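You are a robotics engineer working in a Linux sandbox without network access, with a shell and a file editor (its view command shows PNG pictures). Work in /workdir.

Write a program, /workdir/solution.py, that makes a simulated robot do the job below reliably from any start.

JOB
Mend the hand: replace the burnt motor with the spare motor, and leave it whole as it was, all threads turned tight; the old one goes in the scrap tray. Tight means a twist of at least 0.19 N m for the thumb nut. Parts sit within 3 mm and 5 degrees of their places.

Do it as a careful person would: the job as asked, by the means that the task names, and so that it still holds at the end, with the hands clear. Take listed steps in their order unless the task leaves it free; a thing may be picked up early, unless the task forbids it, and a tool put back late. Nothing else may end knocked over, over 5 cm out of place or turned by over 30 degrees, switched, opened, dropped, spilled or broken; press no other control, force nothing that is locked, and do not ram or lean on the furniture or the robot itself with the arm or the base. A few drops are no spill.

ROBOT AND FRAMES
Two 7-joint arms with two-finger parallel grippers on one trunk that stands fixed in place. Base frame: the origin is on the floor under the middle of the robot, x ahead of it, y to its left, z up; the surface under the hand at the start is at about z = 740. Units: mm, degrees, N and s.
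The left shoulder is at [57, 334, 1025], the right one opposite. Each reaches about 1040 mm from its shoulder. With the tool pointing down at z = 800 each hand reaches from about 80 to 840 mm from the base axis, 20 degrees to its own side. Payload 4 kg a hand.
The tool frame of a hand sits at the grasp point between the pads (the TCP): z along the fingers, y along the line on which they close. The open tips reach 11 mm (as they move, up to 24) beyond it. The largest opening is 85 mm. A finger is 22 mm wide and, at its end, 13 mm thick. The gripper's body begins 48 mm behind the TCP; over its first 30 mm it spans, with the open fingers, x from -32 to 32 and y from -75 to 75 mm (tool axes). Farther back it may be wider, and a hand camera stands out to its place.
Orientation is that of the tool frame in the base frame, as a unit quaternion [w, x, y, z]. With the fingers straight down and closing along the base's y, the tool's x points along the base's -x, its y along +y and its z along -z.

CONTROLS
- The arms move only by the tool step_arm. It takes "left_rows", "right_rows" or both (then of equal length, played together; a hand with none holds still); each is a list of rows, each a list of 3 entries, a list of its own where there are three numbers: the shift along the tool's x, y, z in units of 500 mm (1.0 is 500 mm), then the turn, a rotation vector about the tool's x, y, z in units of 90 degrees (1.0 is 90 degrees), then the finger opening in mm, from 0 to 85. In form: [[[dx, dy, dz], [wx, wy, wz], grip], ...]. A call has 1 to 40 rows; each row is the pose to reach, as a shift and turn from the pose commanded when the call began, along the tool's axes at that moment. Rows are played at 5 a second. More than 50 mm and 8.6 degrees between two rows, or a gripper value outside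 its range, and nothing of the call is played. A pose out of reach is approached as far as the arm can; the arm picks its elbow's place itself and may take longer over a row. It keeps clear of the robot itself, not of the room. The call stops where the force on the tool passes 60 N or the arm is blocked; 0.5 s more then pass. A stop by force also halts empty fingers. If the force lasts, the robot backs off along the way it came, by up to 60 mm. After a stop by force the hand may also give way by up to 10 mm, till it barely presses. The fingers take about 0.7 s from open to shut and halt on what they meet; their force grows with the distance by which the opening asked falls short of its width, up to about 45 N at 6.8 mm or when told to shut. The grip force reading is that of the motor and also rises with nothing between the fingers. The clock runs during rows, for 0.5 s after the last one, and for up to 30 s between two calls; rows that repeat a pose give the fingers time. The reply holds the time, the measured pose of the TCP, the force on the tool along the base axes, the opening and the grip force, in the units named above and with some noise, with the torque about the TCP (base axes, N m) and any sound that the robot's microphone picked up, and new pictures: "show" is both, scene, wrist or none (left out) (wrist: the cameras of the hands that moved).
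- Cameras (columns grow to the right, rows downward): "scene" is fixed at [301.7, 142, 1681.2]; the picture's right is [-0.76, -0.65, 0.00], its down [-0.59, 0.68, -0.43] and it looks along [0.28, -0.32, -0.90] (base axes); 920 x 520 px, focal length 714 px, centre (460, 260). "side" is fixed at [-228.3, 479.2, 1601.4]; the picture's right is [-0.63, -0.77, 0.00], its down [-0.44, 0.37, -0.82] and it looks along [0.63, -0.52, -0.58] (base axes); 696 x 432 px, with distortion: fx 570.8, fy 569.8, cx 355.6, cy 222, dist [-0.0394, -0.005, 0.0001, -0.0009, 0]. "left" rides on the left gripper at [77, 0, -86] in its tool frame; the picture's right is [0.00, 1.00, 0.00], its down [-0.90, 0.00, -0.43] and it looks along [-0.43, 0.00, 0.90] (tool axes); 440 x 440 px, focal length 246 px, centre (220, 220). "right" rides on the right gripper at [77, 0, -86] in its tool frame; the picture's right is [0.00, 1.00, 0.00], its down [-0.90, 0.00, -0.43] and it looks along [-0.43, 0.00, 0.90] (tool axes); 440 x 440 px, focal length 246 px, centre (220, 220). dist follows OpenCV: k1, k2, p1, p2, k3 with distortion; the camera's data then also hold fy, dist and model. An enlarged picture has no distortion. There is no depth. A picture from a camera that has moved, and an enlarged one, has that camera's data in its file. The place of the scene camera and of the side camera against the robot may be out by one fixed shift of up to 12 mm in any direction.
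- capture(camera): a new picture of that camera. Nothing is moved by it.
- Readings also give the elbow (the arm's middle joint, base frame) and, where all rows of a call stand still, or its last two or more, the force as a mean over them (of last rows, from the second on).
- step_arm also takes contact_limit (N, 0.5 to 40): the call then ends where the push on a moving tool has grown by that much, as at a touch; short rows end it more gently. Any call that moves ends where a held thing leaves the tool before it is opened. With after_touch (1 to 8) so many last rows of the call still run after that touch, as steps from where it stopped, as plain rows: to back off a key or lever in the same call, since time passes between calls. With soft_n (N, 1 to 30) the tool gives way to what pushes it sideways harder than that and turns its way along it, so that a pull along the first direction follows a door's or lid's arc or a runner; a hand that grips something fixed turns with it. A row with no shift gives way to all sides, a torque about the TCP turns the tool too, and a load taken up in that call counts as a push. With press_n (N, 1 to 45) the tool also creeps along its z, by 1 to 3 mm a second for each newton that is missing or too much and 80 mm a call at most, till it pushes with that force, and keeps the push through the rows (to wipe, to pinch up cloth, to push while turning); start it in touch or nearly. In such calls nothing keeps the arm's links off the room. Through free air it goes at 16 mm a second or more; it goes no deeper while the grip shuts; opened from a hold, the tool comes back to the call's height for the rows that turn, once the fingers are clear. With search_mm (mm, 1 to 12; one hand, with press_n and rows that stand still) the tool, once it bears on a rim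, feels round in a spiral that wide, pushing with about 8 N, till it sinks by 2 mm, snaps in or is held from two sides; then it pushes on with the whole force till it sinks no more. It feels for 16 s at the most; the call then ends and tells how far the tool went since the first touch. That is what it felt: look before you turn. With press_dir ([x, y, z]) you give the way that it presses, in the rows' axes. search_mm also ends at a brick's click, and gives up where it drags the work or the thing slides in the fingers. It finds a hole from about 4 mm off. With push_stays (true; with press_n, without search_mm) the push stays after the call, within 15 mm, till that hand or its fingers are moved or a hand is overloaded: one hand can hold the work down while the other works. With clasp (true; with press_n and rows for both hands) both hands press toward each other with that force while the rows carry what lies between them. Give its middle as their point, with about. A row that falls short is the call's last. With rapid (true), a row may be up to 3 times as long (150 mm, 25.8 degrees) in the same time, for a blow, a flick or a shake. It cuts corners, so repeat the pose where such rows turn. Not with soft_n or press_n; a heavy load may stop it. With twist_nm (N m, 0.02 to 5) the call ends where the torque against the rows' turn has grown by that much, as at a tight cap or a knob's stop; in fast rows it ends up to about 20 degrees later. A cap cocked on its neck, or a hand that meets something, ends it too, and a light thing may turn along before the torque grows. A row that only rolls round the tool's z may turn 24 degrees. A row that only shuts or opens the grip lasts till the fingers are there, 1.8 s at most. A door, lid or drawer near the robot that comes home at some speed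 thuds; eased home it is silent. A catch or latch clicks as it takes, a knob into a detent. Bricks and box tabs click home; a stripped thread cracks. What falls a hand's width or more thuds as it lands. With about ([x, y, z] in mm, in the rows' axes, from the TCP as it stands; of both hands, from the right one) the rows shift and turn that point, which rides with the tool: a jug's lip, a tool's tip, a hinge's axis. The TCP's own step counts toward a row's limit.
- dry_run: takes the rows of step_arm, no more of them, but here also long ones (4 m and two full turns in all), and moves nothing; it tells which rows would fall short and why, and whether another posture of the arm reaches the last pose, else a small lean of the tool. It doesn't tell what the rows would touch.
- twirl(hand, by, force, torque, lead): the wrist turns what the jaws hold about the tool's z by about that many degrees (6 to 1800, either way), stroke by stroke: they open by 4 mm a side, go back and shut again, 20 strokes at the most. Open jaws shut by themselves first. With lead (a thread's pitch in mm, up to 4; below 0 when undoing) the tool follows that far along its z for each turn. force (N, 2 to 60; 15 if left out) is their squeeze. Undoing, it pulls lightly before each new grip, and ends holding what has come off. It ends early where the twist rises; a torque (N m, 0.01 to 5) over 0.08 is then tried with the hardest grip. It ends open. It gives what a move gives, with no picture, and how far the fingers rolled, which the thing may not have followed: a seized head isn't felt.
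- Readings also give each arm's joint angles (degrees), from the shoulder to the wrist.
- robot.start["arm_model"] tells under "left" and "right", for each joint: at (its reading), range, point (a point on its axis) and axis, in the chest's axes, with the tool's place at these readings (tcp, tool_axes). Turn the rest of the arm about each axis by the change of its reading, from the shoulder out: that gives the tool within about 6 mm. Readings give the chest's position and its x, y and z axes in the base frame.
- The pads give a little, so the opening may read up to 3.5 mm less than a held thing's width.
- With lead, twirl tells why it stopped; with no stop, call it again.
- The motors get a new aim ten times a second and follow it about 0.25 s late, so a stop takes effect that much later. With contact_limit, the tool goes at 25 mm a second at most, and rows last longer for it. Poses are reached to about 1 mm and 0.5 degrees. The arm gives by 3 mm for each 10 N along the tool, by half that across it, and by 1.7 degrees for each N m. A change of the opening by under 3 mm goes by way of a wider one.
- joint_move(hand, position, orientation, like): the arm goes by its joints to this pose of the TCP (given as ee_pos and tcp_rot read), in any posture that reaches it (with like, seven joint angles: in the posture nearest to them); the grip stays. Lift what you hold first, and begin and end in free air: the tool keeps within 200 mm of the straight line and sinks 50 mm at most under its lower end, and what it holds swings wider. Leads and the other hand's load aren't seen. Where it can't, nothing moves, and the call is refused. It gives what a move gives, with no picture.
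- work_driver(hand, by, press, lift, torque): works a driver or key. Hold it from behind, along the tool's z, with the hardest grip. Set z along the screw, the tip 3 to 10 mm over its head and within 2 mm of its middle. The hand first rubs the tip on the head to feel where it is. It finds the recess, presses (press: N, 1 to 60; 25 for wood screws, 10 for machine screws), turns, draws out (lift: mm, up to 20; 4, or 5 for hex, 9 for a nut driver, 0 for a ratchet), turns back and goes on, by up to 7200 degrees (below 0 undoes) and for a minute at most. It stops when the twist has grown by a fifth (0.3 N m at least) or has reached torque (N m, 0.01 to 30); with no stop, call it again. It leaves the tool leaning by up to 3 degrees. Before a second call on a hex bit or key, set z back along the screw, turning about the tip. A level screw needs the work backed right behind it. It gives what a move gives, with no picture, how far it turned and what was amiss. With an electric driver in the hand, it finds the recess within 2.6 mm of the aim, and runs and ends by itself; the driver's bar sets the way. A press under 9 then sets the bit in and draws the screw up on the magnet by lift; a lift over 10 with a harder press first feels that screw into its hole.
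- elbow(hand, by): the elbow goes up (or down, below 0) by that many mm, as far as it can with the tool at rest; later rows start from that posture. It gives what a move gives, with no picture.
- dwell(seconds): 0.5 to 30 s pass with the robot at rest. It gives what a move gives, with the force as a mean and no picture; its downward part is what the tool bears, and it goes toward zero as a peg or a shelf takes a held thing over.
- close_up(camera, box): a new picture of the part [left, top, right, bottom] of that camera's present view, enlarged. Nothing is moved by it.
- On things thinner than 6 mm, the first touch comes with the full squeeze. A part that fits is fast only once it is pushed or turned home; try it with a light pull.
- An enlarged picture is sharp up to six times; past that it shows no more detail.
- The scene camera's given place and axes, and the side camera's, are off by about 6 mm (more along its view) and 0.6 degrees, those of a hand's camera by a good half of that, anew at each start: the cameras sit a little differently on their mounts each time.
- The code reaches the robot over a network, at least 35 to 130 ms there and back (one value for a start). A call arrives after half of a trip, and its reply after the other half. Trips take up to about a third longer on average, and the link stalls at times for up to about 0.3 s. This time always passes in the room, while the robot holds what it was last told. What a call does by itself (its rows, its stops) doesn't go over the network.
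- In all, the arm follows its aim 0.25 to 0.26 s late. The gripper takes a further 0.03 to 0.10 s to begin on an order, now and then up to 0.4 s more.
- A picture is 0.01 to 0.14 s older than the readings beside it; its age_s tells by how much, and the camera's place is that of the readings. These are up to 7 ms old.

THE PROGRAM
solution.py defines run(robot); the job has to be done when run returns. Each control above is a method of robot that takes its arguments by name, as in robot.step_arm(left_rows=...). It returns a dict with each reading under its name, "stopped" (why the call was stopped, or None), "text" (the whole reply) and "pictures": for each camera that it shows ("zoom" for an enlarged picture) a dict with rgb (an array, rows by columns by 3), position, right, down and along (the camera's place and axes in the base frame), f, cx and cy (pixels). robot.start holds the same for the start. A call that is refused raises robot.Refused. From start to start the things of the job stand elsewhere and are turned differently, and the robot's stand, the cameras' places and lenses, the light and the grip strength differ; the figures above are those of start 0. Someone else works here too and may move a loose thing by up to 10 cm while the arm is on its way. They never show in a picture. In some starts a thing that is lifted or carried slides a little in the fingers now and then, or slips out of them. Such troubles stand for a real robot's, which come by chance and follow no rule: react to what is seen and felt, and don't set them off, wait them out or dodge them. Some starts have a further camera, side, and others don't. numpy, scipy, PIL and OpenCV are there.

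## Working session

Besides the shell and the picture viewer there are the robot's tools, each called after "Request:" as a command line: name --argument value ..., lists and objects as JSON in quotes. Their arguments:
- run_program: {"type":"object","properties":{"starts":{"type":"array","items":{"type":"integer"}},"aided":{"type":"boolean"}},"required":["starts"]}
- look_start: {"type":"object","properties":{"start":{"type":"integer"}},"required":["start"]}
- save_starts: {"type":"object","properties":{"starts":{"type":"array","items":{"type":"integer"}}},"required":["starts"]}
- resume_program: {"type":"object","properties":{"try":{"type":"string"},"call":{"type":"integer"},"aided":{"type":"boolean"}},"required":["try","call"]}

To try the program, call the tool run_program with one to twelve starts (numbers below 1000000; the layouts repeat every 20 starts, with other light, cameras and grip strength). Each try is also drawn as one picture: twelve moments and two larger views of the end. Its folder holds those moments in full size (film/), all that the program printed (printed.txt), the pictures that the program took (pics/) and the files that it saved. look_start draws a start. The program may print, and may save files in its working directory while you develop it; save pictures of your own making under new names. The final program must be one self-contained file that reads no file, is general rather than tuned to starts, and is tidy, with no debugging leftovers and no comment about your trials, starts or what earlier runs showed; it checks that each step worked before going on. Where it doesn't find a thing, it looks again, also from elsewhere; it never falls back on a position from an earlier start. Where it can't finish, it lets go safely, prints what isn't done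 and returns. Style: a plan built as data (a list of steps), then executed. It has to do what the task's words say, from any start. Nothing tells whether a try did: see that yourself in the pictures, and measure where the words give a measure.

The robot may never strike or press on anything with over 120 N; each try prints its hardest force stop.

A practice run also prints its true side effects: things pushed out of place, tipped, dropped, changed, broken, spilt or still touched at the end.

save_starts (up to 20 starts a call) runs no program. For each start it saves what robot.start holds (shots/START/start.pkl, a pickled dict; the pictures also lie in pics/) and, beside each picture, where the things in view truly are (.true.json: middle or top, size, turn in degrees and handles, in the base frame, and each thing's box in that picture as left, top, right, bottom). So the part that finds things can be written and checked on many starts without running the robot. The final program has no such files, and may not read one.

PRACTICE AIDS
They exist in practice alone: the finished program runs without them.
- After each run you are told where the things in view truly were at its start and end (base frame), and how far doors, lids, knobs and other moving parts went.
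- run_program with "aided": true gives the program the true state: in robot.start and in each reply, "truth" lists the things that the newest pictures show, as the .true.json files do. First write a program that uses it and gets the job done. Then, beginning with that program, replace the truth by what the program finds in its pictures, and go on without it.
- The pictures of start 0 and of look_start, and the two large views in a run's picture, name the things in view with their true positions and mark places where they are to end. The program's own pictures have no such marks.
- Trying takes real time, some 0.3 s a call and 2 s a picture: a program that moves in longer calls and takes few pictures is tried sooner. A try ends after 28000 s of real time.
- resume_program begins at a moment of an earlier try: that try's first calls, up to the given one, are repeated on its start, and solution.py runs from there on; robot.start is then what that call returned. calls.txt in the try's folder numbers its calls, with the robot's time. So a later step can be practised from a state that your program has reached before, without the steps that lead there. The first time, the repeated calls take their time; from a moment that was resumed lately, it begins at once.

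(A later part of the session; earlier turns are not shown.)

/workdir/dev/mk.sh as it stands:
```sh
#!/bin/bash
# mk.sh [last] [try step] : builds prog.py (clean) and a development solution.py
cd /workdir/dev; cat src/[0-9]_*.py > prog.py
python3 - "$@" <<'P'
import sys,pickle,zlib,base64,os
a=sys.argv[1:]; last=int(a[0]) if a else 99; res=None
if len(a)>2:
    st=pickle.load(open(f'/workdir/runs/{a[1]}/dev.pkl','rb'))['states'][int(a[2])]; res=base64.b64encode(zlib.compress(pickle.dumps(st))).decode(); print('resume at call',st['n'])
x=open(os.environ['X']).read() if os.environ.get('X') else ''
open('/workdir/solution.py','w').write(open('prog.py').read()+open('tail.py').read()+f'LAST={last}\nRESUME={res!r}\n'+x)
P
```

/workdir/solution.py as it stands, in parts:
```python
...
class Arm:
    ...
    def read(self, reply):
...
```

```bash
cd /workdir/dev; cat src/5_bench.py
```

```text
# ------------------------------------------------------------- the bench and getting about on it

TABLE_Z = 740           # roughly; it is measured along with the camera
HEADROOM = 58           # above the table, what travels passes over any loose thing
LOOKOUT = 335           # the height above the table from which the bench is surveyed
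MAP_REACH, CELL = 400, 5        # of the map of bare table


@dataclass
class Part:
    name: str
    kind: Kind
    seat: Pose = None       # its place in the hand
    pose: Pose = None       # where it was last known to be
    lost: bool = False      # whether it has left that place unseen
    perched: bool = False   # whether it has come to rest on something other than the table

    @property
    def on_seat(self):
        """Whether it is on or just above its seat."""
        return not (self.lost or self.kind.righted) and norm((self.pose.p - self.seat.p)[:2]) < 4

    def solids(self):
        return [Solid(self.pose.at(piece)) for piece in self.kind.bulk]


@dataclass
class Grasp:
    tool: Pose              # in the part's frame
    width: float
    awkwardness: float
    turned: Pose = None     # if it serves to right a toppled part: the righted frame in the tool


def grasps(kind):
    """All the ways to take a part; the plain ones, from above and in the middle, have awkwardness 0."""
    for (k, (yaw, width)), pitch, aside, depth in itertools.product(
            enumerate(kind.grips), (0, 10, -10, 20, -20, 32, -32, 45, -45), (0, 4, -4, 8, -8), (1.0, 0.5)):
        R = down(yaw, pitch)
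        across = np.vstack(kind.bulk) @ R[:, 1]
        shift = [aside, (across.min() + across.max()) / 2, depth * kind.grip_depth - TIP]
        tool = Pose(UP * kind.grip_height + R @ shift, R)
        yield Grasp(tool, width, abs(pitch) / 15 + abs(aside) / 4 + 2 * (1 - depth)
                    + 0.7 * (k >= 2 and kind is not NUT) + 2 * bool(kind.righted))
    if kind.righted:
        yield from turning_grasps(kind)


def turning_grasps(kind):
    """Slanted grasps whose finger tips just clear the table both before and after a quarter turn."""
    far_side = np.vstack(kind.bulk)[:, 0].min()
    for R in (down(0, 58), down(0, 52), down(180, -32), down(180, -38)):
        tips = np.array([far_side + 1.2 - 11 * R[2, 2], 0, 1.2 - 11 * R[0, 2]])
        tool = Pose(tips - TIP * R[:, 2], R)
        if (tips - kind.bulk[0].mean(0)) @ R[:, 2] > 0:
            for yaw in range(0, 360, 20 if kind.symmetry < 360 else 360):
                yield Grasp(Pose(R=spin(yaw)) @ tool, kind.grips[0][1], 0, tool.inverse() @ kind.righted[1])


class Bench:
    """What is known of the bench, and the moves that rest on that knowledge."""

    def __init__(self, robot):
        self.robot = robot
        self.arms = [Arm(robot, side) for side in ("left", "right")]
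        self.arm = self.arms[0]     # the one that does the work
        self.views = self.nuts = None       # from the survey
        self.table = TABLE_Z
        self.hand = None            # the frame of the hand under repair
        self.fixed = []             # obstacles that stay where they are
        self.card = self.tray = None
        self.parts = {}
        self.room = None            # how much bare table there is round each cell of the map
        self.load = self.hold = self.hold_width = None      # the held part and its pose in the tool
        self.missed = []            # tool poses at which a grasp has failed

    def obstacles(self, ignored=None):
        solids = self.fixed + [Solid(self.tray.at(piece)) for piece in TRAY_PIECES if self.tray]
        for part in self.parts.values():
            if part.pose and not part.lost and part is not ignored and part is not self.load:
                solids += part.solids()
        return solids

    def suits(self, pose, opening, solids, margin):
        """Whether the tool can stand at this pose, clear of the table and of the obstacles."""
        if not self.arm.reaches(pose) or abs(self.arm.wrist_at(pose)) > ROLL_RANGE:
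            return False
        points = pose.at(gripper_points(round(opening)))
        return points[:, 2].min() > self.table + 0.5 and clearance(points, solids) > margin

    def load_points(self):
        if self.load is None:
            return np.zeros((0, 3))
        return self.hold.at(self.load.kind.points())

    def check_hold(self):
        if self.load and (self.arm.width < self.hold_width - 3 or "left the tool" in str(self.arm.stopped)):
            part, self.load = self.load, None
            part.pose, part.lost = self.arm.pose @ self.hold, True
            raise Trouble(f"the {part.name} slipped out of the fingers")

    def travel(self, goal, opening=None):
        """Up, across and down to a pose, no higher than the obstacles ask for."""
        arm, solids = self.arm, self.obstacles()
        points = np.vstack([gripper_points(round(w)) for w in (arm.width, opening or arm.width)]
                           + [self.load_points()])
        ends, roll, step = (arm.aim, goal), arm.roll_to(goal), 25 if self.load else 40
        lowest = max(self.table + HEADROOM - 3 - (points @ end.R[2]).min() for end in ends)
        for height in max(lowest, min(end.p[2] for end in ends)) + np.arange(0, 330, 15):
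            start, end = [pose.raised(max(0, height - pose.p[2])) for pose in ends]
            if all(clearance(pose.at(points), solids) > 8 for pose in route(start, end, 12, roll)):
                break
        else:
            raise Trouble("there is no clear way for the arm")
        if start.p[2] > arm.aim.p[2] + 2:
            self.go(route(arm.aim, start, step))
        if end.p[2] > goal.p[2] + 2:
            self.go(route(arm.aim, end, step, roll), opening)
            roll = None
        self.go(route(arm.aim, goal, step, roll) + [goal], opening)
        if norm(arm.pose.p - goal.p) > 6 or norm(rotvec(arm.pose.R @ goal.R.T)) > 4:
            arm.barred.append(goal.at([0, 0, -WRIST]))
            raise Trouble("the arm fell short of its goal")

    def go(self, poses, opening=None):
        arrived = self.arm.play(poses, opening)
        self.check_hold()
        if not arrived:
            raise Trouble(f"the arm was stopped: {self.arm.stopped}")

    def creep(self, above, goal, slow, limit=4):
        """By way of `above` to the goal, the last `slow` mm slowly, stopping at a touch."""
        near = Pose(goal.p + unit(above.p - goal.p) * min(slow, norm(above.p - goal.p)), goal.R)
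        self.arm.play(route(self.arm.aim, above, 4) + route(above, near, 5) + route(near, goal, 1.5),
                      contact_limit=limit)
        self.check_hold()

    def look_at(self, point, distance):
        """Bring the camera to about that distance from a point, as steeply as the arm can."""
        arm, solids = self.arm, self.obstacles()
        inward = unit((arm.shoulder - point) * [1, 1, 0])
        poses = []
        for back, extra, yaw in itertools.product((0, 60, 120, 180), (0, 60, 120), range(0, 360, 30)):
            R = down(yaw)
            pose = Pose(point + UP * (distance + extra - 86) + inward * back - R[:, 0] * 45, R)
            seen = (pose @ arm.mount).local(point)
            if abs(seen[0]) < 0.6 * seen[2] and -0.65 * seen[2] < seen[1] < -0.05 * seen[2]:
                poses.append((back + 2 * extra + 0.3 * abs(arm.roll_to(pose)), pose))
        for _, pose in sorted(poses, key=lambda entry: entry[0]):
            low = pose.at(np.vstack([[0, 0, TIP], self.load_points()]))[:, 2].min()
            if low > self.table + HEADROOM and self.suits(pose, arm.width, solids, 15):
                return self.travel(pose)
        raise Trouble("the camera can't be brought over the place")

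    def lookouts(self, middle, yaws):
        """Wide pictures from high above a point, with the tool at these yaws."""
        shoulder = self.arm.shoulder
        place = np.array([middle[0] - 30, middle[1], self.table + LOOKOUT])
        for yaw in yaws:
            pose = Pose(place, down(yaw))
            while norm(pose.at([0, 0, -WRIST]) - shoulder) > REACH - 15:
                pose.p += 10 * unit((shoulder - place) * [1, 1, 0])
            self.travel(pose, 85)
            yield self.arm.picture()

    def scene_picture(self):
        return View(self.robot.capture(camera="scene")["pictures"]["scene"])

    # ---- finding things

    def landing(self, eye, point, part):
        """Where the line of sight through a point first meets the table or an obstacle."""
        ray = np.linspace(eye, eye + (point - eye) * (eye[2] - self.table) / (eye[2] - point[2]), 400)
        inside = np.any([solid.gaps(ray) < 0 for solid in self.obstacles(part)], axis=0)
        return ray[np.argmax(inside) if inside.any() else -1]

    def twins(self, part):
        """The middles of the other parts that have this one's colour."""
        return [other.pose.at(other.kind.body.mean(0)) for other in self.parts.values()
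                if other is not part and other.kind.colour == part.kind.colour and other.pose and not other.lost]

    def sightings(self, view, part):
        """Places in a wide picture where the part could be, the likeliest first."""
        kind, last, places = POSTURES[part.kind.colour][0], (part.pose or self.hand).p, []
        for ground, area, _ in view.blobs(kind.colour, self.table + kind.body[:, 2].mean()):
            place = max(ground, self.landing(view.eye.p, ground, part), key=lambda point: point[2])
            size = area * (view.scale(ground) / view.scale(place)) ** 2 / np.ptp(kind.body, axis=0)[:2].prod()
            ray = np.linspace(ground, view.eye.p, 200)
            if (0.25 < size < 4 and norm(place - self.hand.p) < 520
                    and (self.card is None or self.card.gaps(ray).min() > 0)
                    and all(norm(ray - twin).min() > 18 for twin in self.twins(part))):
                places.append((norm((place - last)[:2]) + place[2] + 400 * max(0, 0.8 - size), place))
        return [place for _, place in sorted(places, key=lambda entry: entry[0])]

    def inspect(self, part, place):
        """Look closely at a place; if the part rests there, notes how and returns True."""
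        colour, solids = part.kind.colour, self.obstacles(part)
        self.look_at(place, 200)
        view = self.arm.close_up(place, POSTURES[colour][0].radius + 40)
        blobs = [blob for blob in view.blobs(colour, place[2]) if blob[1] > 80]
        blobs = sorted(blobs, key=lambda blob: norm(blob[0] - place))[:2]
        for (middle, _, mask), perched in itertools.product(blobs, (False, True)):
            level = self.landing(view.eye.p, middle, part)[2] if perched else self.table
            for kind, pose in recognise(view, colour, mask, level, perched):
                possible = -4 < pose.p[2] - self.table < 115 if perched \
                    else clearance(pose.at(2 * UP), solids) > 0
                if possible and all(norm(pose.at(kind.body.mean(0)) - twin) > 12 for twin in self.twins(part)):
                    part.kind, part.pose, part.perched = kind, pose, perched
                    return True
        return False

    def on_its_seat(self, part):
        """Looks whether a part that was lost near its seat has dropped onto it."""
        part.kind, part.perched = POSTURES[part.kind.colour][0], part.kind.colour == NUT.colour
        self.look_at(part.seat.at(UP * part.kind.height), 170)
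        seen = self.see(part, part.seat.raised(THREAD_LENGTH if part.kind is NUT else 0))
        if seen and norm((seen.p - part.seat.p)[:2]) < 3:
            part.pose = Pose(seen.p, spin(seen.yaw))
            return True
        return False

    def search(self, part):
        """Look for a part where it last was, then all over the bench."""
        def views():
            if part.pose:
                self.look_at(np.append(part.pose.p[:2], self.table + 30), 260)
                yield self.arm.picture()
            yield from self.lookouts(self.hand.p, (30, 150, 270))
            yield self.scene_picture()

        def places():
            tried = []
            for view in views():
                fresh = [place for place in self.sightings(view, part)
                         if all(norm(place - other) > 20 for other in tried)][:3]
                tried += fresh
                yield from fresh

        near_seat = part.pose and norm((part.pose.p - part.seat.p)[:2]) < 30
        if not (near_seat and self.on_its_seat(part) or any(self.inspect(part, p) for p in places())):
            raise Trouble(f"the {part.name} is nowhere to be seen")
        part.lost = False

    def find_tray(self, view):
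        """Updates the tray's pose if the picture shows most of it."""
        red = view.mask("red")
        for place, area, _ in sorted(view.blobs("red", self.table + 13), key=lambda b: -b[1])[:1]:
            if area > 2500:
                guesses = [Pose(place - 13 * UP, spin(a)) for a in (0, 60, 120)]
                weights = red - 1.0 * view.mask("table")
                pose, _ = fit_silhouette(view, weights, TRAY, guesses, 15)
                if view.inside(view.project(pose.at(TRAY))).sum() >= 6:
                    self.tray = pose
                    return True
        return False

    def cells(self):
        """The points of the table that the map covers."""
        span = np.arange(-MAP_REACH, MAP_REACH + 1, CELL)
        return np.stack(np.meshgrid(span, span, [0]), -1)[:, :, 0] + self.hand.p

    def map_table(self, views):
        bare = np.any([sample(bare_table(view), view.project(self.cells())) for view in views], axis=0)
        padded = np.pad(bare, 1).astype(np.uint8)
        self.room = CELL * cv2.distanceTransform(padded, cv2.DIST_L2, 5)[1:-1, 1:-1]

    def room_at(self, points):
        return sample(self.room, ((points - self.hand.p)[..., :2] + MAP_REACH) / CELL)

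    # ---- taking and placing things

    def backed_off(self, pose, part=None):
        """The tool drawn back along its fingers till they are over the part and any loose thing."""
        top = self.table + HEADROOM
        if part:
            top = max(top, part.pose.at(np.vstack(part.kind.bulk))[:, 2].max() + 10)
        return pose @ Pose(UP * max(0, top - pose.at(UP * TIP)[2]) / pose.R[2, 2])

    def opening(self, part, grasp):
        return grasp.width + (16 if not part.on_seat else 5.5 if part.kind is NUT else 8)

    def choose_grasp(self, part, wrist):
        """The plainest grasp that can be made, if possible one that also suits the part's seat."""
        solids, choices = self.obstacles(part), []
        for grasp in grasps(part.kind):
            if not (part.on_seat and grasp.awkwardness or part.perched and grasp.turned):
                pose = part.pose @ grasp.tool
                misses = sum(norm(pose.p - m.p) + norm(rotvec(pose.R.T @ m.R)) / 4 < 6 for m in self.missed)
                cost = abs(self.arm.wrist_at(pose) - wrist) / 700 + 0.6 * self.misfits(part, grasp)
                choices.append((grasp.awkwardness + cost + 2 * misses, grasp))
        for margin in (0.5,) if part.on_seat else (3, 0, -4) if part.perched else (3, 0):
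            for _, grasp in sorted(choices, key=lambda choice: choice[0]):
                pose, opening = part.pose @ grasp.tool, self.opening(part, grasp)
                if self.suits(pose, grasp.width, solids, margin) and all(
                        self.suits(p, opening, solids, margin)
                        for p in [pose] + route(pose, self.backed_off(pose, part), 15)):
                    return grasp
        part.lost = True
        raise Trouble(f"the {part.name} can't be taken where it is")

    def misfits(self, part, grasp):
        """Whether the part can be neither seated nor righted in this grasp."""
        return grasp.awkwardness > 0 or not (grasp.turned or part.kind is NUT or self.suits(
            part.seat @ grasp.tool, grasp.width + 8, self.fixed, 0.5))

    def take(self, part, wrist=None):
        """Close the fingers on a part, wherever it is; returns the grasp."""
        arm = self.arm
        for _ in range(3):
            if part.lost or part.pose is None:
                self.search(part)
            grasp = self.choose_grasp(part, arm.wrist if wrist is None else wrist)
            self.travel(self.backed_off(part.pose @ grasp.tool, part), self.opening(part, grasp))
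            seen = self.see(part, part.pose)
            if seen:
                break
            self.missed.append(part.pose @ grasp.tool)
            part.lost = True
        else:
            raise Trouble(f"the {part.name} isn't where it was seen")
        part.pose = seen
        goal = seen @ grasp.tool
        self.creep(self.backed_off(goal, part), goal, 3)
        if norm(arm.pose.p - goal.p) > 3:
            self.missed.append(goal)
            raise Trouble(f"the fingers met something on their way to the {part.name}")
        arm.jaws(0)
        if not 0.75 * grasp.width < arm.width < grasp.width + 3:
            raise Trouble(f"the fingers shut to {arm.width:.1f} mm, not on the {part.name}")
        self.load, self.hold_width = part, arm.width
        self.hold = grasp.tool.inverse()
        self.hold.p[::2] = arm.pose.local(seen.p)[::2]
        if grasp.turned:
            part.kind, part.pose, self.hold = part.kind.righted[0], arm.pose @ grasp.turned, grasp.turned
        return grasp

    def see(self, part, expected):
        """The exact pose of a resting part that is within a few mm of the expected one, or None."""
        kind = part.kind
        view = self.arm.close_up(expected.at(UP * kind.height / 2), kind.radius + 12)
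        spins = (0, -4, 4, -8, 8) if kind.symmetry else (0,)
        return match(view, kind, [expected.spun(a) for a in spins], 6, leeway(kind, part.perched))

    def lift(self):
        """Draw the held part out of its place."""
        part = self.load
        goal = self.arm.aim.raised(part.kind.engagement + 5) if part.on_seat \
            else self.backed_off(self.arm.aim, part)
        free = self.arm.move(goal, step=4, contact_limit=12)
        self.check_hold()
        if not free:
            raise Trouble(f"the {part.name} is caught on something")

    def see_hold(self):
        """Looks whether the part has slid in the fingers, and if so measures how it sits now."""
        arm, kind = self.arm, self.load.kind
        expected = arm.pose @ self.hold
        view = arm.close_up(expected.at(UP * kind.height * 0.6), kind.radius + 13)
        spread = np.append(1.5 - 1.1 * np.abs(self.hold.R[1]), [0, 0, 4 * (kind is GEAR)])
        seen = match(view, kind, [expected], 7, spread)
        points, pixels, _ = view.outline(kind.edges, expected)
        if seen and norm(view.project(seen.at(points)) - pixels).mean() > 1.1 * view.scale(seen.p):
            self.hold = arm.pose.inverse() @ seen

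    def carry(self, goal):
        self.travel(goal @ self.hold.inverse())

    def lower(self, goal, above, slow, overshoot=5):
        """Lower the held part from above a pose till it touches; returns the gap left."""
        part = self.load
        self.creep(goal.raised(above) @ self.hold.inverse(),
                   goal.raised(-overshoot) @ self.hold.inverse(), slow + overshoot, limit=3)
        part.pose = self.arm.pose @ self.hold
        return part.pose.p[2] - goal.p[2]

    def release(self, pose, extra=8):
        """Let go of the held part, which rests at this pose, and draw the fingers off it."""
        arm, part = self.arm, self.load
        self.load, part.pose, part.perched = None, pose, False
        arm.jaws(min(85, self.hold_width + extra))
        arm.move(self.backed_off(arm.aim, part), step=5, contact_limit=8)

    def choose_spot(self):
        """A free place on the table for the held part, from which it is easy to take again."""
        arm, part, solids = self.arm, self.load, self.obstacles()
        kind, opening = part.kind, self.hold_width + 16
        cells, outline = self.cells()[::3, ::3].reshape(-1, 3), kind.points() * [1, 1, 0] + 3 * UP
        room = np.min([self.room_at(cells)] + [solid.gaps(cells + 3 * UP) for solid in solids], 0)
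        costs = norm((cells - part.seat.p)[:, :2]) - 1.5 * np.minimum(room, kind.radius + 60)
        free = np.flatnonzero(room > outline[:, 1].max() + 10)
        present = (arm.aim @ self.hold).R
        turns = sorted(map(spin, range(0, 360, 30)), key=lambda R: norm(rotvec(R.T @ present)))
        wanted = [grasp for grasp in grasps(kind) if not self.misfits(part, grasp)]

        def handy(tool, opening):
            return arm.reaches(tool.raised(130)) and all(
                self.suits(pose, opening, solids, 12) for pose in (tool, self.backed_off(tool.raised(-20))))

        for margin, k, R in itertools.product((20, 10, 9), free[np.argsort(costs[free])][:600], turns):
            spot = Pose(cells[k], R)
            points = spot.at(outline)
            if (self.room_at(points).min() > margin and handy(spot.raised(1) @ self.hold.inverse(), opening)
                    and clearance(points, solids) > margin + 8
                    and (margin < 10 or any(handy(spot @ g.tool, g.width + 16) for g in wanted))):
                return spot
        raise Trouble(f"there is no free place on the table for the {part.name}")

    def park(self):
        """Stand the held part on a free place of the table."""
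        part, spot = self.load, self.choose_spot()
        self.carry(spot.raised(HEADROOM))
        if self.lower(spot, HEADROOM, 7) > (30 if part.perched else 11):
            self.room = np.minimum(self.room, norm(self.cells() - spot.p)).astype(np.float32)
            raise Trouble(f"something is in the way of the {part.name} on the table")
        self.release(Pose(np.append(part.pose.p[:2], self.table), spin(part.pose.yaw)), 14)

    def fetch(self, part):
        """Get a part into the fingers, upright and in a grasp that suits its seat."""
        for _ in range(6):
            if self.load is part:
                self.park()
            grasp = self.take(part)
            self.lift()
            if not (grasp.turned or part.perched or self.misfits(part, grasp)):
                return
        raise Trouble(f"the {part.name} can't be taken in a grasp that suits its seat")

    def insert(self, goal):
        """Lower the held part onto or into its seat, feeling for it if it meets the rim."""
        arm, part = self.arm, self.load
        above = part.kind.engagement + 9 - (goal.p[2] - part.seat.p[2])
        for _ in range(3):
            self.carry(goal.raised(above))
            self.see_hold()
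            gap = self.lower(goal, above, above, 3)
            if gap > 2.5:
                arm.play([arm.aim] * 2, press_n=6, search_mm=3, press_dir=list(-arm.aim.R[2]))
                self.check_hold()
                part.pose = arm.pose @ self.hold
                gap = part.pose.p[2] - goal.p[2]
            if abs(gap) < 2.5:
                return
            arm.move(arm.aim.raised(above - gap), step=4, contact_limit=15)
            self.check_hold()
        raise Trouble(f"the {part.name} doesn't go home")

    def withdraw(self):
        """After trouble, get the fingers clear; what is held stays held if it comes along."""
        arm = self.arm
        arm.jaws(arm.grip)
        with contextlib.suppress(Trouble):
            self.check_hold()
        if self.load is None and arm.grip < arm.width + 1:
            arm.jaws(min(85, arm.width + 6))
        rise = self.table + 150 - arm.pose.p[2]
        if rise > 0 and not arm.move(arm.aim.raised(rise), step=5, contact_limit=12):
            with contextlib.suppress(Trouble):
                self.check_hold()
            if self.load:
                self.release(arm.pose @ self.hold, 6)
```

```bash
cd /workdir/dev; cat src/6_steps.py; cat tail.py
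```

```text
# ------------------------------------------------------------------------------------ the steps

STROKE = 155            # the wrist turns a nut from this far on one side to as far on the other
SEATED_TWIST = 0.12     # at which a nut that is run down meets the guard
TIGHT_TWIST = 0.27      # safely over the 0.19 that counts as tight
# Views of the nuts that tell the camera's place on its mount: tool yaw, lean, height, nut.
CALIBRATION = ((250, 0, 130, None), (270, 20, 45, 0), (260, 0, 45, 1), (180, 0, 45, None),
               (100, 0, 45, 0), (90, 25, 45, 1), (20, 15, 55, None))


def survey(bench):
    """Find the hand, choose the arm, and look over the bench from above."""
    table = bench.table

    def views():
        yield from (View(bench.robot.start["pictures"][name]) for name in ("left", "right", "scene"))
        for arm in bench.arms:
            step_aside(arm, table)
        yield bench.scene_picture()
        for bench.arm in bench.arms:
            yield from bench.lookouts((550, 0.5 * bench.arm.shoulder[1]), (30, 150, 270))
            step_aside(bench.arm, table)

    nuts = next((pair for view in views() if (pair := nut_pair(view, table)) is not None), None)
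    if nuts is None:
        raise Trouble("the hand's two thumb nuts are nowhere to be seen")
    bench.arm, idle = bench.arms if nuts[:, 1].mean() > -40 else bench.arms[::-1]
    step_aside(idle, table)
    bench.views = list(bench.lookouts(nuts.mean(0) + [0, 40, 0], (30, 140, 250)))
    pairs = [pair for view in bench.views if (pair := nut_pair(view, table)) is not None]
    if not pairs:
        raise Trouble("the thumb nuts don't show from above")
    bench.nuts = np.mean([sorted(pair, key=lambda nut: norm(nut - nuts[0])) for pair in pairs], 0)
    card, _ = max((find_card(view, table) for view in bench.views), key=lambda found: found[1])
    if card:
        bench.card = Solid(card.at(CARD))
    stand = Pose(bench.nuts.mean(0) * [1, 1, 0] + table * UP, spin(bearing(nuts[1] - nuts[0])))
    bench.fixed = [Solid(stand.at(box((-170, 170), (-96, 96), (0, 80)))),
                   Solid(stand.at(box((-61, 61), (-42, 42), (0, 109))))] + [bench.card] * bool(card)


def step_aside(arm, table):
    goal = Pose([330, 1.45 * arm.shoulder[1], table + 390], down(40 * arm.sense))
    arm.play(route(arm.aim, goal, 40, arm.roll_to(goal)))


def calibrate(bench):
    """Measure the two nuts, and with them how the camera sits on its mount."""
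    arm, nuts, sights = bench.arm, bench.nuts.copy(), []
    top = 14 * UP

    def misses(x):
        pair = x[6:].reshape(2, 3)
        rows = [x[:3] / 3, x[3:6] / 0.3, [(norm(pair[1] - pair[0]) - 2 * STUD_X) / 0.05,
                                          np.ptp(pair[:, 2]) / 0.05, (pair[0, 2] - bench.nuts[0, 2]) / 10]]
        for view, k, pixel in sights:
            view.eye = view.stated.nudged(x[:6])
            rows.append((view.project(pair[k] + top) - pixel) / view.scale(pair[k]) / 0.1)
        return np.concatenate(rows)

    for yaw, lean, height, over in CALIBRATION:
        target = (nuts.mean(0) if over is None else (nuts.mean(0) + nuts[over]) / 2) + top
        inward = np.cross(UP, unit((arm.shoulder - target) * [1, 1, 0]))
        R = turn(inward * lean) @ down(yaw)
        poses = [Pose(target - R[:, 2] * (height + extra), R) for extra in (0, 20, 50, 100)]
        pose = next((p for p in poses if bench.suits(p, 85, bench.fixed, 12)), None)
        if pose is None:
            continue
        bench.travel(pose, 85)
        for k in (0, 1):
            view = arm.close_up(nuts[k] + top, 26)
            seen = match(view, NUT, [Pose(nuts[k])], 10, (5, 5, 5, 0, 0, 0))
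            if seen:
                sights.append((view, k, view.project(seen.at(top))))
        fit = least_squares(misses, np.append(arm.mount_error, nuts), loss="soft_l1", f_scale=2)
        arm.mount_error, nuts = fit.x[:6], fit.x[6:].reshape(2, 3)
    if len(sights) < 8 or np.median(np.abs(fit.fun[9:])) > 3:
        raise Trouble("the views of the nuts don't agree")
    bench.nuts, bench.table = nuts, nuts[:, 2].mean() - NUT_Z


def take_stock(bench):
    """Tell which way the hand lies and which motor is burnt; find the tray, the spare and room."""
    middle = bench.nuts.mean(0)
    bench.look_at(middle, 170)
    view = bench.arm.close_up(middle - 20 * UP, 55)
    blueness = np.log((view.balanced[..., 2] + 0.05) / (view.balanced[..., 0] + 0.05))
    scores = []
    for way, side in itertools.product((0, 180), (1, -1)):
        hand = Pose(middle - NUT_Z * UP, spin(bearing(bench.nuts[1] - bench.nuts[0]) + way))
        patch = box((-22, -18, -15), side * MOTOR_Y + np.array([-3, 0, 3]), (GEAR_Z,))
        scores.append((np.median(sample(blueness, view.project(hand.at(patch)))), side, hand))
    second, (best, side, hand) = sorted(scores, key=lambda score: score[0])[-2:]
    if best - second[0] < 0.06:
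        raise Trouble("the sound motor doesn't show through the guard")

    def fitted(name, kind, *place):
        return Part(name, kind, hand @ Pose(place), hand @ Pose(place))

    parts = [fitted("first nut", NUT, -STUD_X, 0, NUT_Z), fitted("second nut", NUT, STUD_X, 0, NUT_Z),
             fitted("guard", GUARD, 0, 0, GUARD_Z),
             fitted("gear", GEAR, MOTOR_X + SHAFT_X, -side * MOTOR_Y, GEAR_Z),
             fitted("burnt motor", BURNT_MOTOR, MOTOR_X, -side * MOTOR_Y, MOTOR_Z),
             fitted("other gear", GEAR, MOTOR_X + SHAFT_X, side * MOTOR_Y, GEAR_Z),
             fitted("other motor", GOOD_MOTOR, MOTOR_X, side * MOTOR_Y, MOTOR_Z)]
    spare = Part("spare motor", GOOD_MOTOR, parts[4].seat)
    bench.hand, bench.parts = hand, {part.name: part for part in parts + [spare]}
    bench.fixed = [Solid(hand.at(piece)) for piece in HAND_PIECES] + [bench.card] * bool(bench.card)
    for view in bench.views:
        view.eye = view.stated.nudged(bench.arm.mount_error)
    bench.map_table(bench.views)
    if not any(bench.find_tray(view) for view in bench.views):
        bench.find_tray(bench.scene_picture())
    for place in [place for view in bench.views for place in bench.sightings(view, spare)][:1]:
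        spare.pose = Pose(np.append(place[:2], bench.table))
    bench.search(spare)


def regrip_nut(bench, nut, height, wrist):
    """Open the fingers and bring them round the nut's axis for a new stroke."""
    arm = bench.arm
    tool = Pose(nut.seat.p + UP * (height + NUT.grip_height + TIP - NUT.grip_depth), down(arm.aim.yaw + 180))
    arm.move(tool, bench.hold_width + 5.5)
    nut.pose = nut.seat.raised(height)
    bench.hold = Pose(tool.local(nut.pose.p), down(0).T)
    arm.roll(wrist - arm.wrist)


def holds_fast(bench):
    """Whether the held nut stays on its thread under a light pull."""
    arm, before = bench.arm, bench.arm.pose.p[2]
    arm.move(arm.aim.raised(9), step=1.5, contact_limit=6)
    bench.check_hold()
    return arm.pose.p[2] < before + 2.5


def unscrew(bench, nut):
    """Turn the held nut till it is free of its thread."""
    arm, height = bench.arm, max(0.0, nut.pose.p[2] - nut.seat.p[2])
    for stroke in range(14):
        angle = -STROKE - arm.wrist
        height -= arm.roll(angle, angle / 360 * THREAD_PITCH) / 360 * THREAD_PITCH
        bench.check_hold()
        if height > THREAD_LENGTH - 2 and not holds_fast(bench):
            arm.jaws(0)
            return
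        regrip_nut(bench, nut, min(height, THREAD_LENGTH), STROKE)
        arm.jaws(bench.hold_width - 5 if stroke < 8 else 0)
    raise Trouble(f"the {nut.name} doesn't come off")


def take_off(bench, part):
    """Get a part out of the hand and into the fingers."""
    if bench.load is not part:
        bench.take(part, STROKE if part.kind is NUT and part.on_seat else None)
        if part.on_seat and part.kind is NUT:
            unscrew(bench, part)
        elif part.on_seat and part.kind is GEAR and not part.perched:
            part.seat = Pose(part.seat.p, part.pose.R)
        bench.lift()


def set_aside(bench, name):
    part = bench.parts[name]
    take_off(bench, part)
    bench.park()
    if not bench.see(part, part.pose):
        part.lost = True


def scrap(bench, name):
    """Take the burnt motor out and set it down in the scrap tray."""
    arm, part = bench.arm, bench.parts[name]
    if part.lost and shows_in_tray(bench):
        return
    take_off(bench, part)
    look_at_tray(bench)
    solids, present, goals = bench.obstacles(), (arm.aim @ bench.hold).R, []
    for x, y, yaw, pitch in itertools.product((0, -20, 20), (0, -8, 8), range(0, 360, 20),
                                              (0, 12, -12, 22, -22, 32, -32, 42, -42)):
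        R = spin(yaw) @ turn([0, pitch, 0])
        goal = Pose(bench.tray.at([x, y, 4 - (part.kind.body @ R[2]).min()]), R)
        goals.append((abs(pitch) + abs(x) + abs(y) + norm(rotvec(R.T @ present)) / 20, goal))
    for _, goal in sorted(goals, key=lambda entry: entry[0]):
        tool = goal @ bench.hold.inverse()
        if (arm.reaches(tool.raised(HEADROOM + 10))
                and bench.suits(tool.raised(8), bench.hold_width + 14, solids, 8)):
            break
    else:
        raise Trouble("the scrap tray is out of reach")
    bench.carry(goal.raised(HEADROOM))
    if bench.lower(goal, HEADROOM, 8) > 11:
        raise Trouble("the burnt motor met something above the tray's floor")
    bench.release(Pose(np.append(goal.p[:2], bench.table + 4), spin(goal.yaw)), 14)
    if not shows_in_tray(bench):
        part.lost = True
        raise Trouble("the burnt motor doesn't show in the tray")


def look_at_tray(bench):
    """Bring the camera over the tray, wherever it stands now."""
    for _ in range(2):
        if bench.tray:
            bench.look_at(bench.tray.p, 270)
            if bench.find_tray(bench.arm.picture()):
                return
        bench.find_tray(bench.scene_picture())
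    raise Trouble("the scrap tray is nowhere to be seen")


def shows_in_tray(bench):
    look_at_tray(bench)
    view = bench.arm.close_up(bench.tray.p, 90)
    return any(area > 200 and np.all(np.abs(bench.tray.local(place)[:2]) < (56, 41))
               for place, area, _ in view.blobs(BURNT_MOTOR.colour, bench.table + 20))


def fit(bench, name):
    """Put a part in its seat and see that it sits there."""
    part = bench.parts[name]
    if name == "gear":
        part.seat = Pose(bench.parts["spare motor"].pose.at([SHAFT_X, 0, GEAR_Z - MOTOR_Z]), part.seat.R)
    bench.fetch(part)
    bench.insert(part.seat)
    bench.release(part.seat)
    seen = bench.see(part, part.seat)
    if not seen or norm(seen.p - part.seat.p) > 2.5 or abs(wrap(seen.yaw - part.seat.yaw)) > 4:
        raise Trouble(f"the {name} doesn't sit in its place")
    part.pose = seen


def screw_on(bench, name):
    """Set a nut on its stud and turn it till the thread has taken it."""
    arm, nut = bench.arm, bench.parts[name]
    if bench.load is None and nut.on_seat:
        bench.take(nut, -STROKE)
        if holds_fast(bench):
            return
    else:
        bench.fetch(nut)
    goals = [nut.seat.raised(THREAD_LENGTH).spun(angle) for angle in range(0, 360, 10)]
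    bench.insert(min(goals, key=lambda goal: abs(arm.wrist_at(goal @ bench.hold.inverse()) + STROKE)))
    axis, angles = Pose(nut.seat.p), np.arange(8, STROKE - arm.wrist, 8)
    arm.play([axis.spun(-angle) @ axis.inverse() @ arm.aim for angle in angles],
             press_n=4, press_dir=list(-arm.aim.R[2]))
    bench.check_hold()
    if not holds_fast(bench):
        raise Trouble(f"the thread hasn't taken the {name}")
    nut.pose = nut.seat.raised(THREAD_LENGTH - angles[-1] / 360 * THREAD_PITCH)


def tighten(bench, name):
    """Run a nut down in a light grip, then turn it little by little till its twist is measured."""
    arm, nut = bench.arm, bench.parts[name]
    if bench.load is not nut:
        bench.take(nut, -STROKE)
    height = nut.pose.p[2] - nut.seat.p[2]
    for _ in range(12):
        regrip_nut(bench, nut, max(0.0, height), -STROKE)
        arm.jaws(bench.hold_width - 4)
        advance = np.clip(height, 0, 2 * STROKE / 360 * THREAD_PITCH)
        height -= arm.roll(2 * STROKE, advance, twist_nm=SEATED_TWIST) / 360 * THREAD_PITCH
        bench.check_hold()
        if height < (1.5 if arm.stopped else -0.6):
            regrip_nut(bench, nut, max(0.0, height), min(arm.wrist, 60))
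            arm.jaws(0)
            for _ in range(30):
                arm.roll(3, step=1.5)
                if arm.twist(1) > TIGHT_TWIST and (twist := arm.twist(2)) > TIGHT_TWIST:
                    print(f"the {name} is turned to {twist:.2f} N m")
                    return bench.release(nut.seat, 5.5)
    raise Trouble(f"the {name} doesn't come tight")


def check_and_clear(bench):
    """See from above that the hand is whole, and take the arm away."""
    bench.look_at(bench.hand.at(UP * NUT_Z), 170)
    amiss = [name for name in ("first nut", "second nut", "guard")
             if not bench.see(bench.parts[name], bench.parts[name].seat)]
    bench.travel(bench.arm.aim.raised(60), 85)
    if amiss:
        raise Trouble("not seen in place: " + ", ".join(amiss))


PLAN = [
    ("survey the bench", survey),
    ("calibrate the hand camera", calibrate),
    ("tell the parts", take_stock),
    ("take off the first nut", set_aside, "first nut"),
    ("take off the second nut", set_aside, "second nut"),
    ("take off the guard", set_aside, "guard"),
    ("take off the gear", set_aside, "gear"),
    ("put the burnt motor in the scrap tray", scrap, "burnt motor"),
    ("fit the spare motor", fit, "spare motor"),
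    ("fit the gear", fit, "gear"),
    ("fit the guard", fit, "guard"),
    ("put on the first nut", screw_on, "first nut"),
    ("tighten the first nut", tighten, "first nut"),
    ("put on the second nut", screw_on, "second nut"),
    ("tighten the second nut", tighten, "second nut"),
    ("check the hand", check_and_clear),
]
ATTEMPTS = 5


def carry_out(bench, words, action, *arguments):
    """Do one step, again after trouble of any sort; returns whether it got done."""
    for _ in range(ATTEMPTS):
        try:
            action(bench, *arguments)
            print("done:", words)
            return True
        except Exception as trouble:
            print(f"trouble ({words}): {trouble}")
            bench.withdraw()
    return False


def put_down(bench):
    if bench.load:
        bench.park()


def let_go(bench):
    """Leave nothing in the fingers, and the arm clear of the work."""
    if not carry_out(bench, "put down what is held", put_down) and bench.load:
        bench.arm.move(bench.arm.aim.raised(-200), step=3, contact_limit=3)
        bench.release(bench.arm.pose @ bench.hold)
    bench.withdraw()


def run(robot):
    bench = Bench(robot)
    for k, step in enumerate(PLAN):
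        if not carry_out(bench, *step):
            let_go(bench)
            print("not done:", "; ".join(words for words, *_ in PLAN[k:]))
            return
    print("the hand is mended")


# ======================= DEV HARNESS =======================
import pickle, base64, time, traceback, sys, zlib
KINDS = dict(NUT=NUT, GEAR=GEAR, GUARD=GUARD, GOOD=GOOD_MOTOR, BURNT=BURNT_MOTOR, **{c + str(i): k for c, ks in POSTURES.items() for i, k in enumerate(ks) if i})
LOG = []
def log(*a):
    LOG.append(' '.join(str(x) for x in a))
    with open('log.txt', 'a') as f: f.write(LOG[-1] + '\n')
def r1(x, n=1): return np.round(x, n).tolist()
def ps(p): return None if p is None else (r1(p.p), r1(p.yaw), r1(p.lean))
class Proxy:
    def __init__(s, robot): s.r = robot; s.n = 0; s.start = robot.start; s.Refused = robot.Refused; s.last = robot.start; s.side = 'left'
    def __getattr__(s, name):
        f = getattr(s.r, name)
        def call(**kw):
            s.n += 1
            who = '/'.join(fr.name for fr in traceback.extract_stack()[:-1] if fr.name not in ('run', 'carry_out', 'send', 'play', '<module>', 'go', 'call', 'wrapped') and 'solution' in fr.filename)
            try: r = f(**kw)
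            except s.Refused as e: log(s.n, who, name, 'REFUSED', e); raise
            if name == 'step_arm':
                k = 'left' if 'left_rows' in kw else 'right'; s.last = r
                w, x, y, z = r[k + '_tcp_rot']; P = Pose(r[k + '_ee_pos'], Rotation.from_quat([x, y, z, w]).as_matrix())
                ex = [l for l in r['text'].split('\n') if not l.startswith(('time_s', 'left_', 'right_', 'chest', 'left joints', 'right joints'))]
                log(s.n, r['time_s'], who, len(kw[k + '_rows']), r1(P.p), 'y%.1f l%.1f' % (wrap(P.yaw + 180), P.lean), 'q', r[k + '_joint angles'][6], 'F', r[k + '_contact_force'], 'T', r[k + '_torque'][2], 'w', r[k + '_width'], r[k + '_grasp_force'], ' | '.join(e.replace('(left hand)', '').replace('the force on the tool changed by as much as was asked', 'TOUCH').replace('; the commanded pose now lies on the rows', '')[:260] for e in ex))
            else:
                log(s.n, who, name)
            if 'truth' in r: s.truth = r['truth']
            return r
        return call
def enc(o):
    if isinstance(o, Pose): return ('Pose', o.p.tolist(), o.R.tolist())
    if isinstance(o, Solid): return ('Solid', o.faces.tolist())
    if isinstance(o, Kind): return ('Kind', [k for k, v in KINDS.items() if v is o][0])
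    if isinstance(o, Part): return ('Part', enc(o.__dict__))
    if isinstance(o, np.ndarray): return ('arr', o.tolist())
    if isinstance(o, np.generic): return o.item()
    if isinstance(o, dict): return {k: enc(v) for k, v in o.items()}
    if isinstance(o, list): return [enc(v) for v in o]
    return o
def dec(o):
    if isinstance(o, tuple):
        if o[0] == 'Pose': return Pose(o[1], np.array(o[2]))
        if o[0] == 'Solid': s = Solid.__new__(Solid); s.faces = np.array(o[1]); return s
        if o[0] == 'Kind': return KINDS[o[1]]
        if o[0] == 'Part': return Part(**dec(o[1]))
        if o[0] == 'arr': return np.array(o[1])
    if isinstance(o, dict): return {k: dec(v) for k, v in o.items()}
    if isinstance(o, list): return [dec(v) for v in o]
    return o
def state(b):
    d = {k: v for k, v in b.__dict__.items() if k not in ('robot', 'arms', 'arm', 'views', 'load', 'room')}
    a = b.arm
    return enc(dict(b=d, load=b.load and b.load.name, a=dict(aim=a.aim, grip=a.grip, readings=a.readings, mount_error=a.mount_error, mount=a.mount, shoulder=a.shoulder)))
def restore(b, st):
    st = dec(st); b.__dict__.update(st['b']); b.load = b.parts.get(st['load']); b.arm.__dict__.update(st['a'])
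_match = match
def match(view, kind, guesses, reach, spread):
    r = _match(view, kind, guesses, reach, spread)
    q = r and fit_edges(view, kind.edges, r, spread)[1]
    log('   match', enc(kind)[1], 'guess', ps(guesses[0]), '->', ps(r), q and round(q, 2))
    T = [t for t in ROBOT.__dict__.get('truth') or [] if isinstance(t, dict) and 'centre' in t and 'name' in t]
    if T and r is not None:
        V = np.vstack(kind.bulk); mid = r.at((V.min(0) + V.max(0)) / 2); t = min(T, key=lambda t: norm(np.array(t['centre']) - mid))
        log('      truth', t['name'], t['centre'], t.get('yaw'), t.get('tilt'), 'fit-true', r1(mid - t['centre']), 'guess-true', r1(guesses[0].at(r.local(mid)) - t['centre']))
    FITS.append((ROBOT.n, enc(kind), enc(guesses), reach, np.array(spread).tolist(), enc(r), enc(view.eye)))
    return r
FITS = []
_see_hold = Bench.see_hold
def wrapped(b):
    h = b.hold; _see_hold(b); log('   hold', r1(h.p), '->', r1(b.hold.p), 'turn', r1(rotvec(b.hold.R @ h.R.T)))
Bench.see_hold = wrapped
def run(robot):
    global ROBOT
    if RESUME:
        st = pickle.loads(zlib.decompress(base64.b64decode(RESUME)))
        now = dict(robot.start); now['pictures'] = {k: dict(v, rgb=np.zeros((440, 440, 3), np.uint8)) for k, v in st['pictures'].items()}; now['arm_model'] = st['arm_model']
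    robot = ROBOT = Proxy(robot); first = 0
    if RESUME: robot.start = now
    bench = Bench(robot)
    if RESUME: restore(bench, st['state']); first = st['k']; robot.n = st['n']
    pics = {k: {a: (np.asarray(b).tolist() if not isinstance(b, str) else b) for a, b in v.items() if a != 'rgb'} for k, v in robot.start['pictures'].items() if k in ('left', 'right')}
    states = {}
    try:
        for k, step in list(enumerate(PLAN))[first:LAST]:
            states[k] = dict(state=state(bench), k=k, n=robot.n, pictures=pics, arm_model=robot.start['arm_model'])
            log('=====', k, step[0], 'after call', robot.n)
            if not carry_out(bench, *step):
                let_go(bench); print('not done:', step[0]); break
            if k == 2: log('hand', ps(bench.hand), 'err', r1(bench.arm.mount_error, 2), 'tray', ps(bench.tray))
        else:
            k = LAST; states[k] = dict(state=state(bench), k=k, n=robot.n, pictures=pics, arm_model=robot.start['arm_model'])
            extra(bench)
    finally:
        pickle.dump(dict(states=states, fits=FITS), open('dev.pkl', 'wb'))
_print = print
def print(*a):
    log('>>>', *a)
    if sys.exc_info()[0] not in (None, Trouble): log(traceback.format_exc()); _print(traceback.format_exc()[-600:])
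    if not str(a[0]).startswith('done'): _print(*a)
def extra(bench): pass
```

```bash
cd /workdir/dev; ./mk.sh; python3 -c "import ast;ast.parse(open('/workdir/solution.py').read())"; ls /workdir/runs | tail -5; cat ed.py ctx.sh
```

```text
019_start26
019_start27
019_start30
019_start33
019_start35
def sub(f,*pairs):
    f='/workdir/dev/src/'+f; s=open(f).read()
    for a,b in zip(pairs[::2],pairs[1::2]):
        assert s.count(a)==1,(s.count(a),a)
        s=s.replace(a,b)
    open(f,'w').write(s)
def between(f,a,b,new):
    f='/workdir/dev/src/'+f; s=open(f).read()
    assert s.count(a)==1,(s.count(a),a)
    i=s.index(a); j=s.index(b,i+len(a)) if b else len(s)
    open(f,'w').write(s[:i]+new+s[j:])
#!/bin/bash
# ctx.sh run before after : log round the first trouble
grep -m${4:-1} -B$2 -A$3 ">>> trouble" /workdir/runs/$1/log.txt | sed 's/stopped in row/STOP/; s/; the commanded pose now lies on the row.s line, as far along as the tool got//; s/ close_up$//; s/set_aside\///; s/take_off\///' | cut -c1-${W:-175}
```

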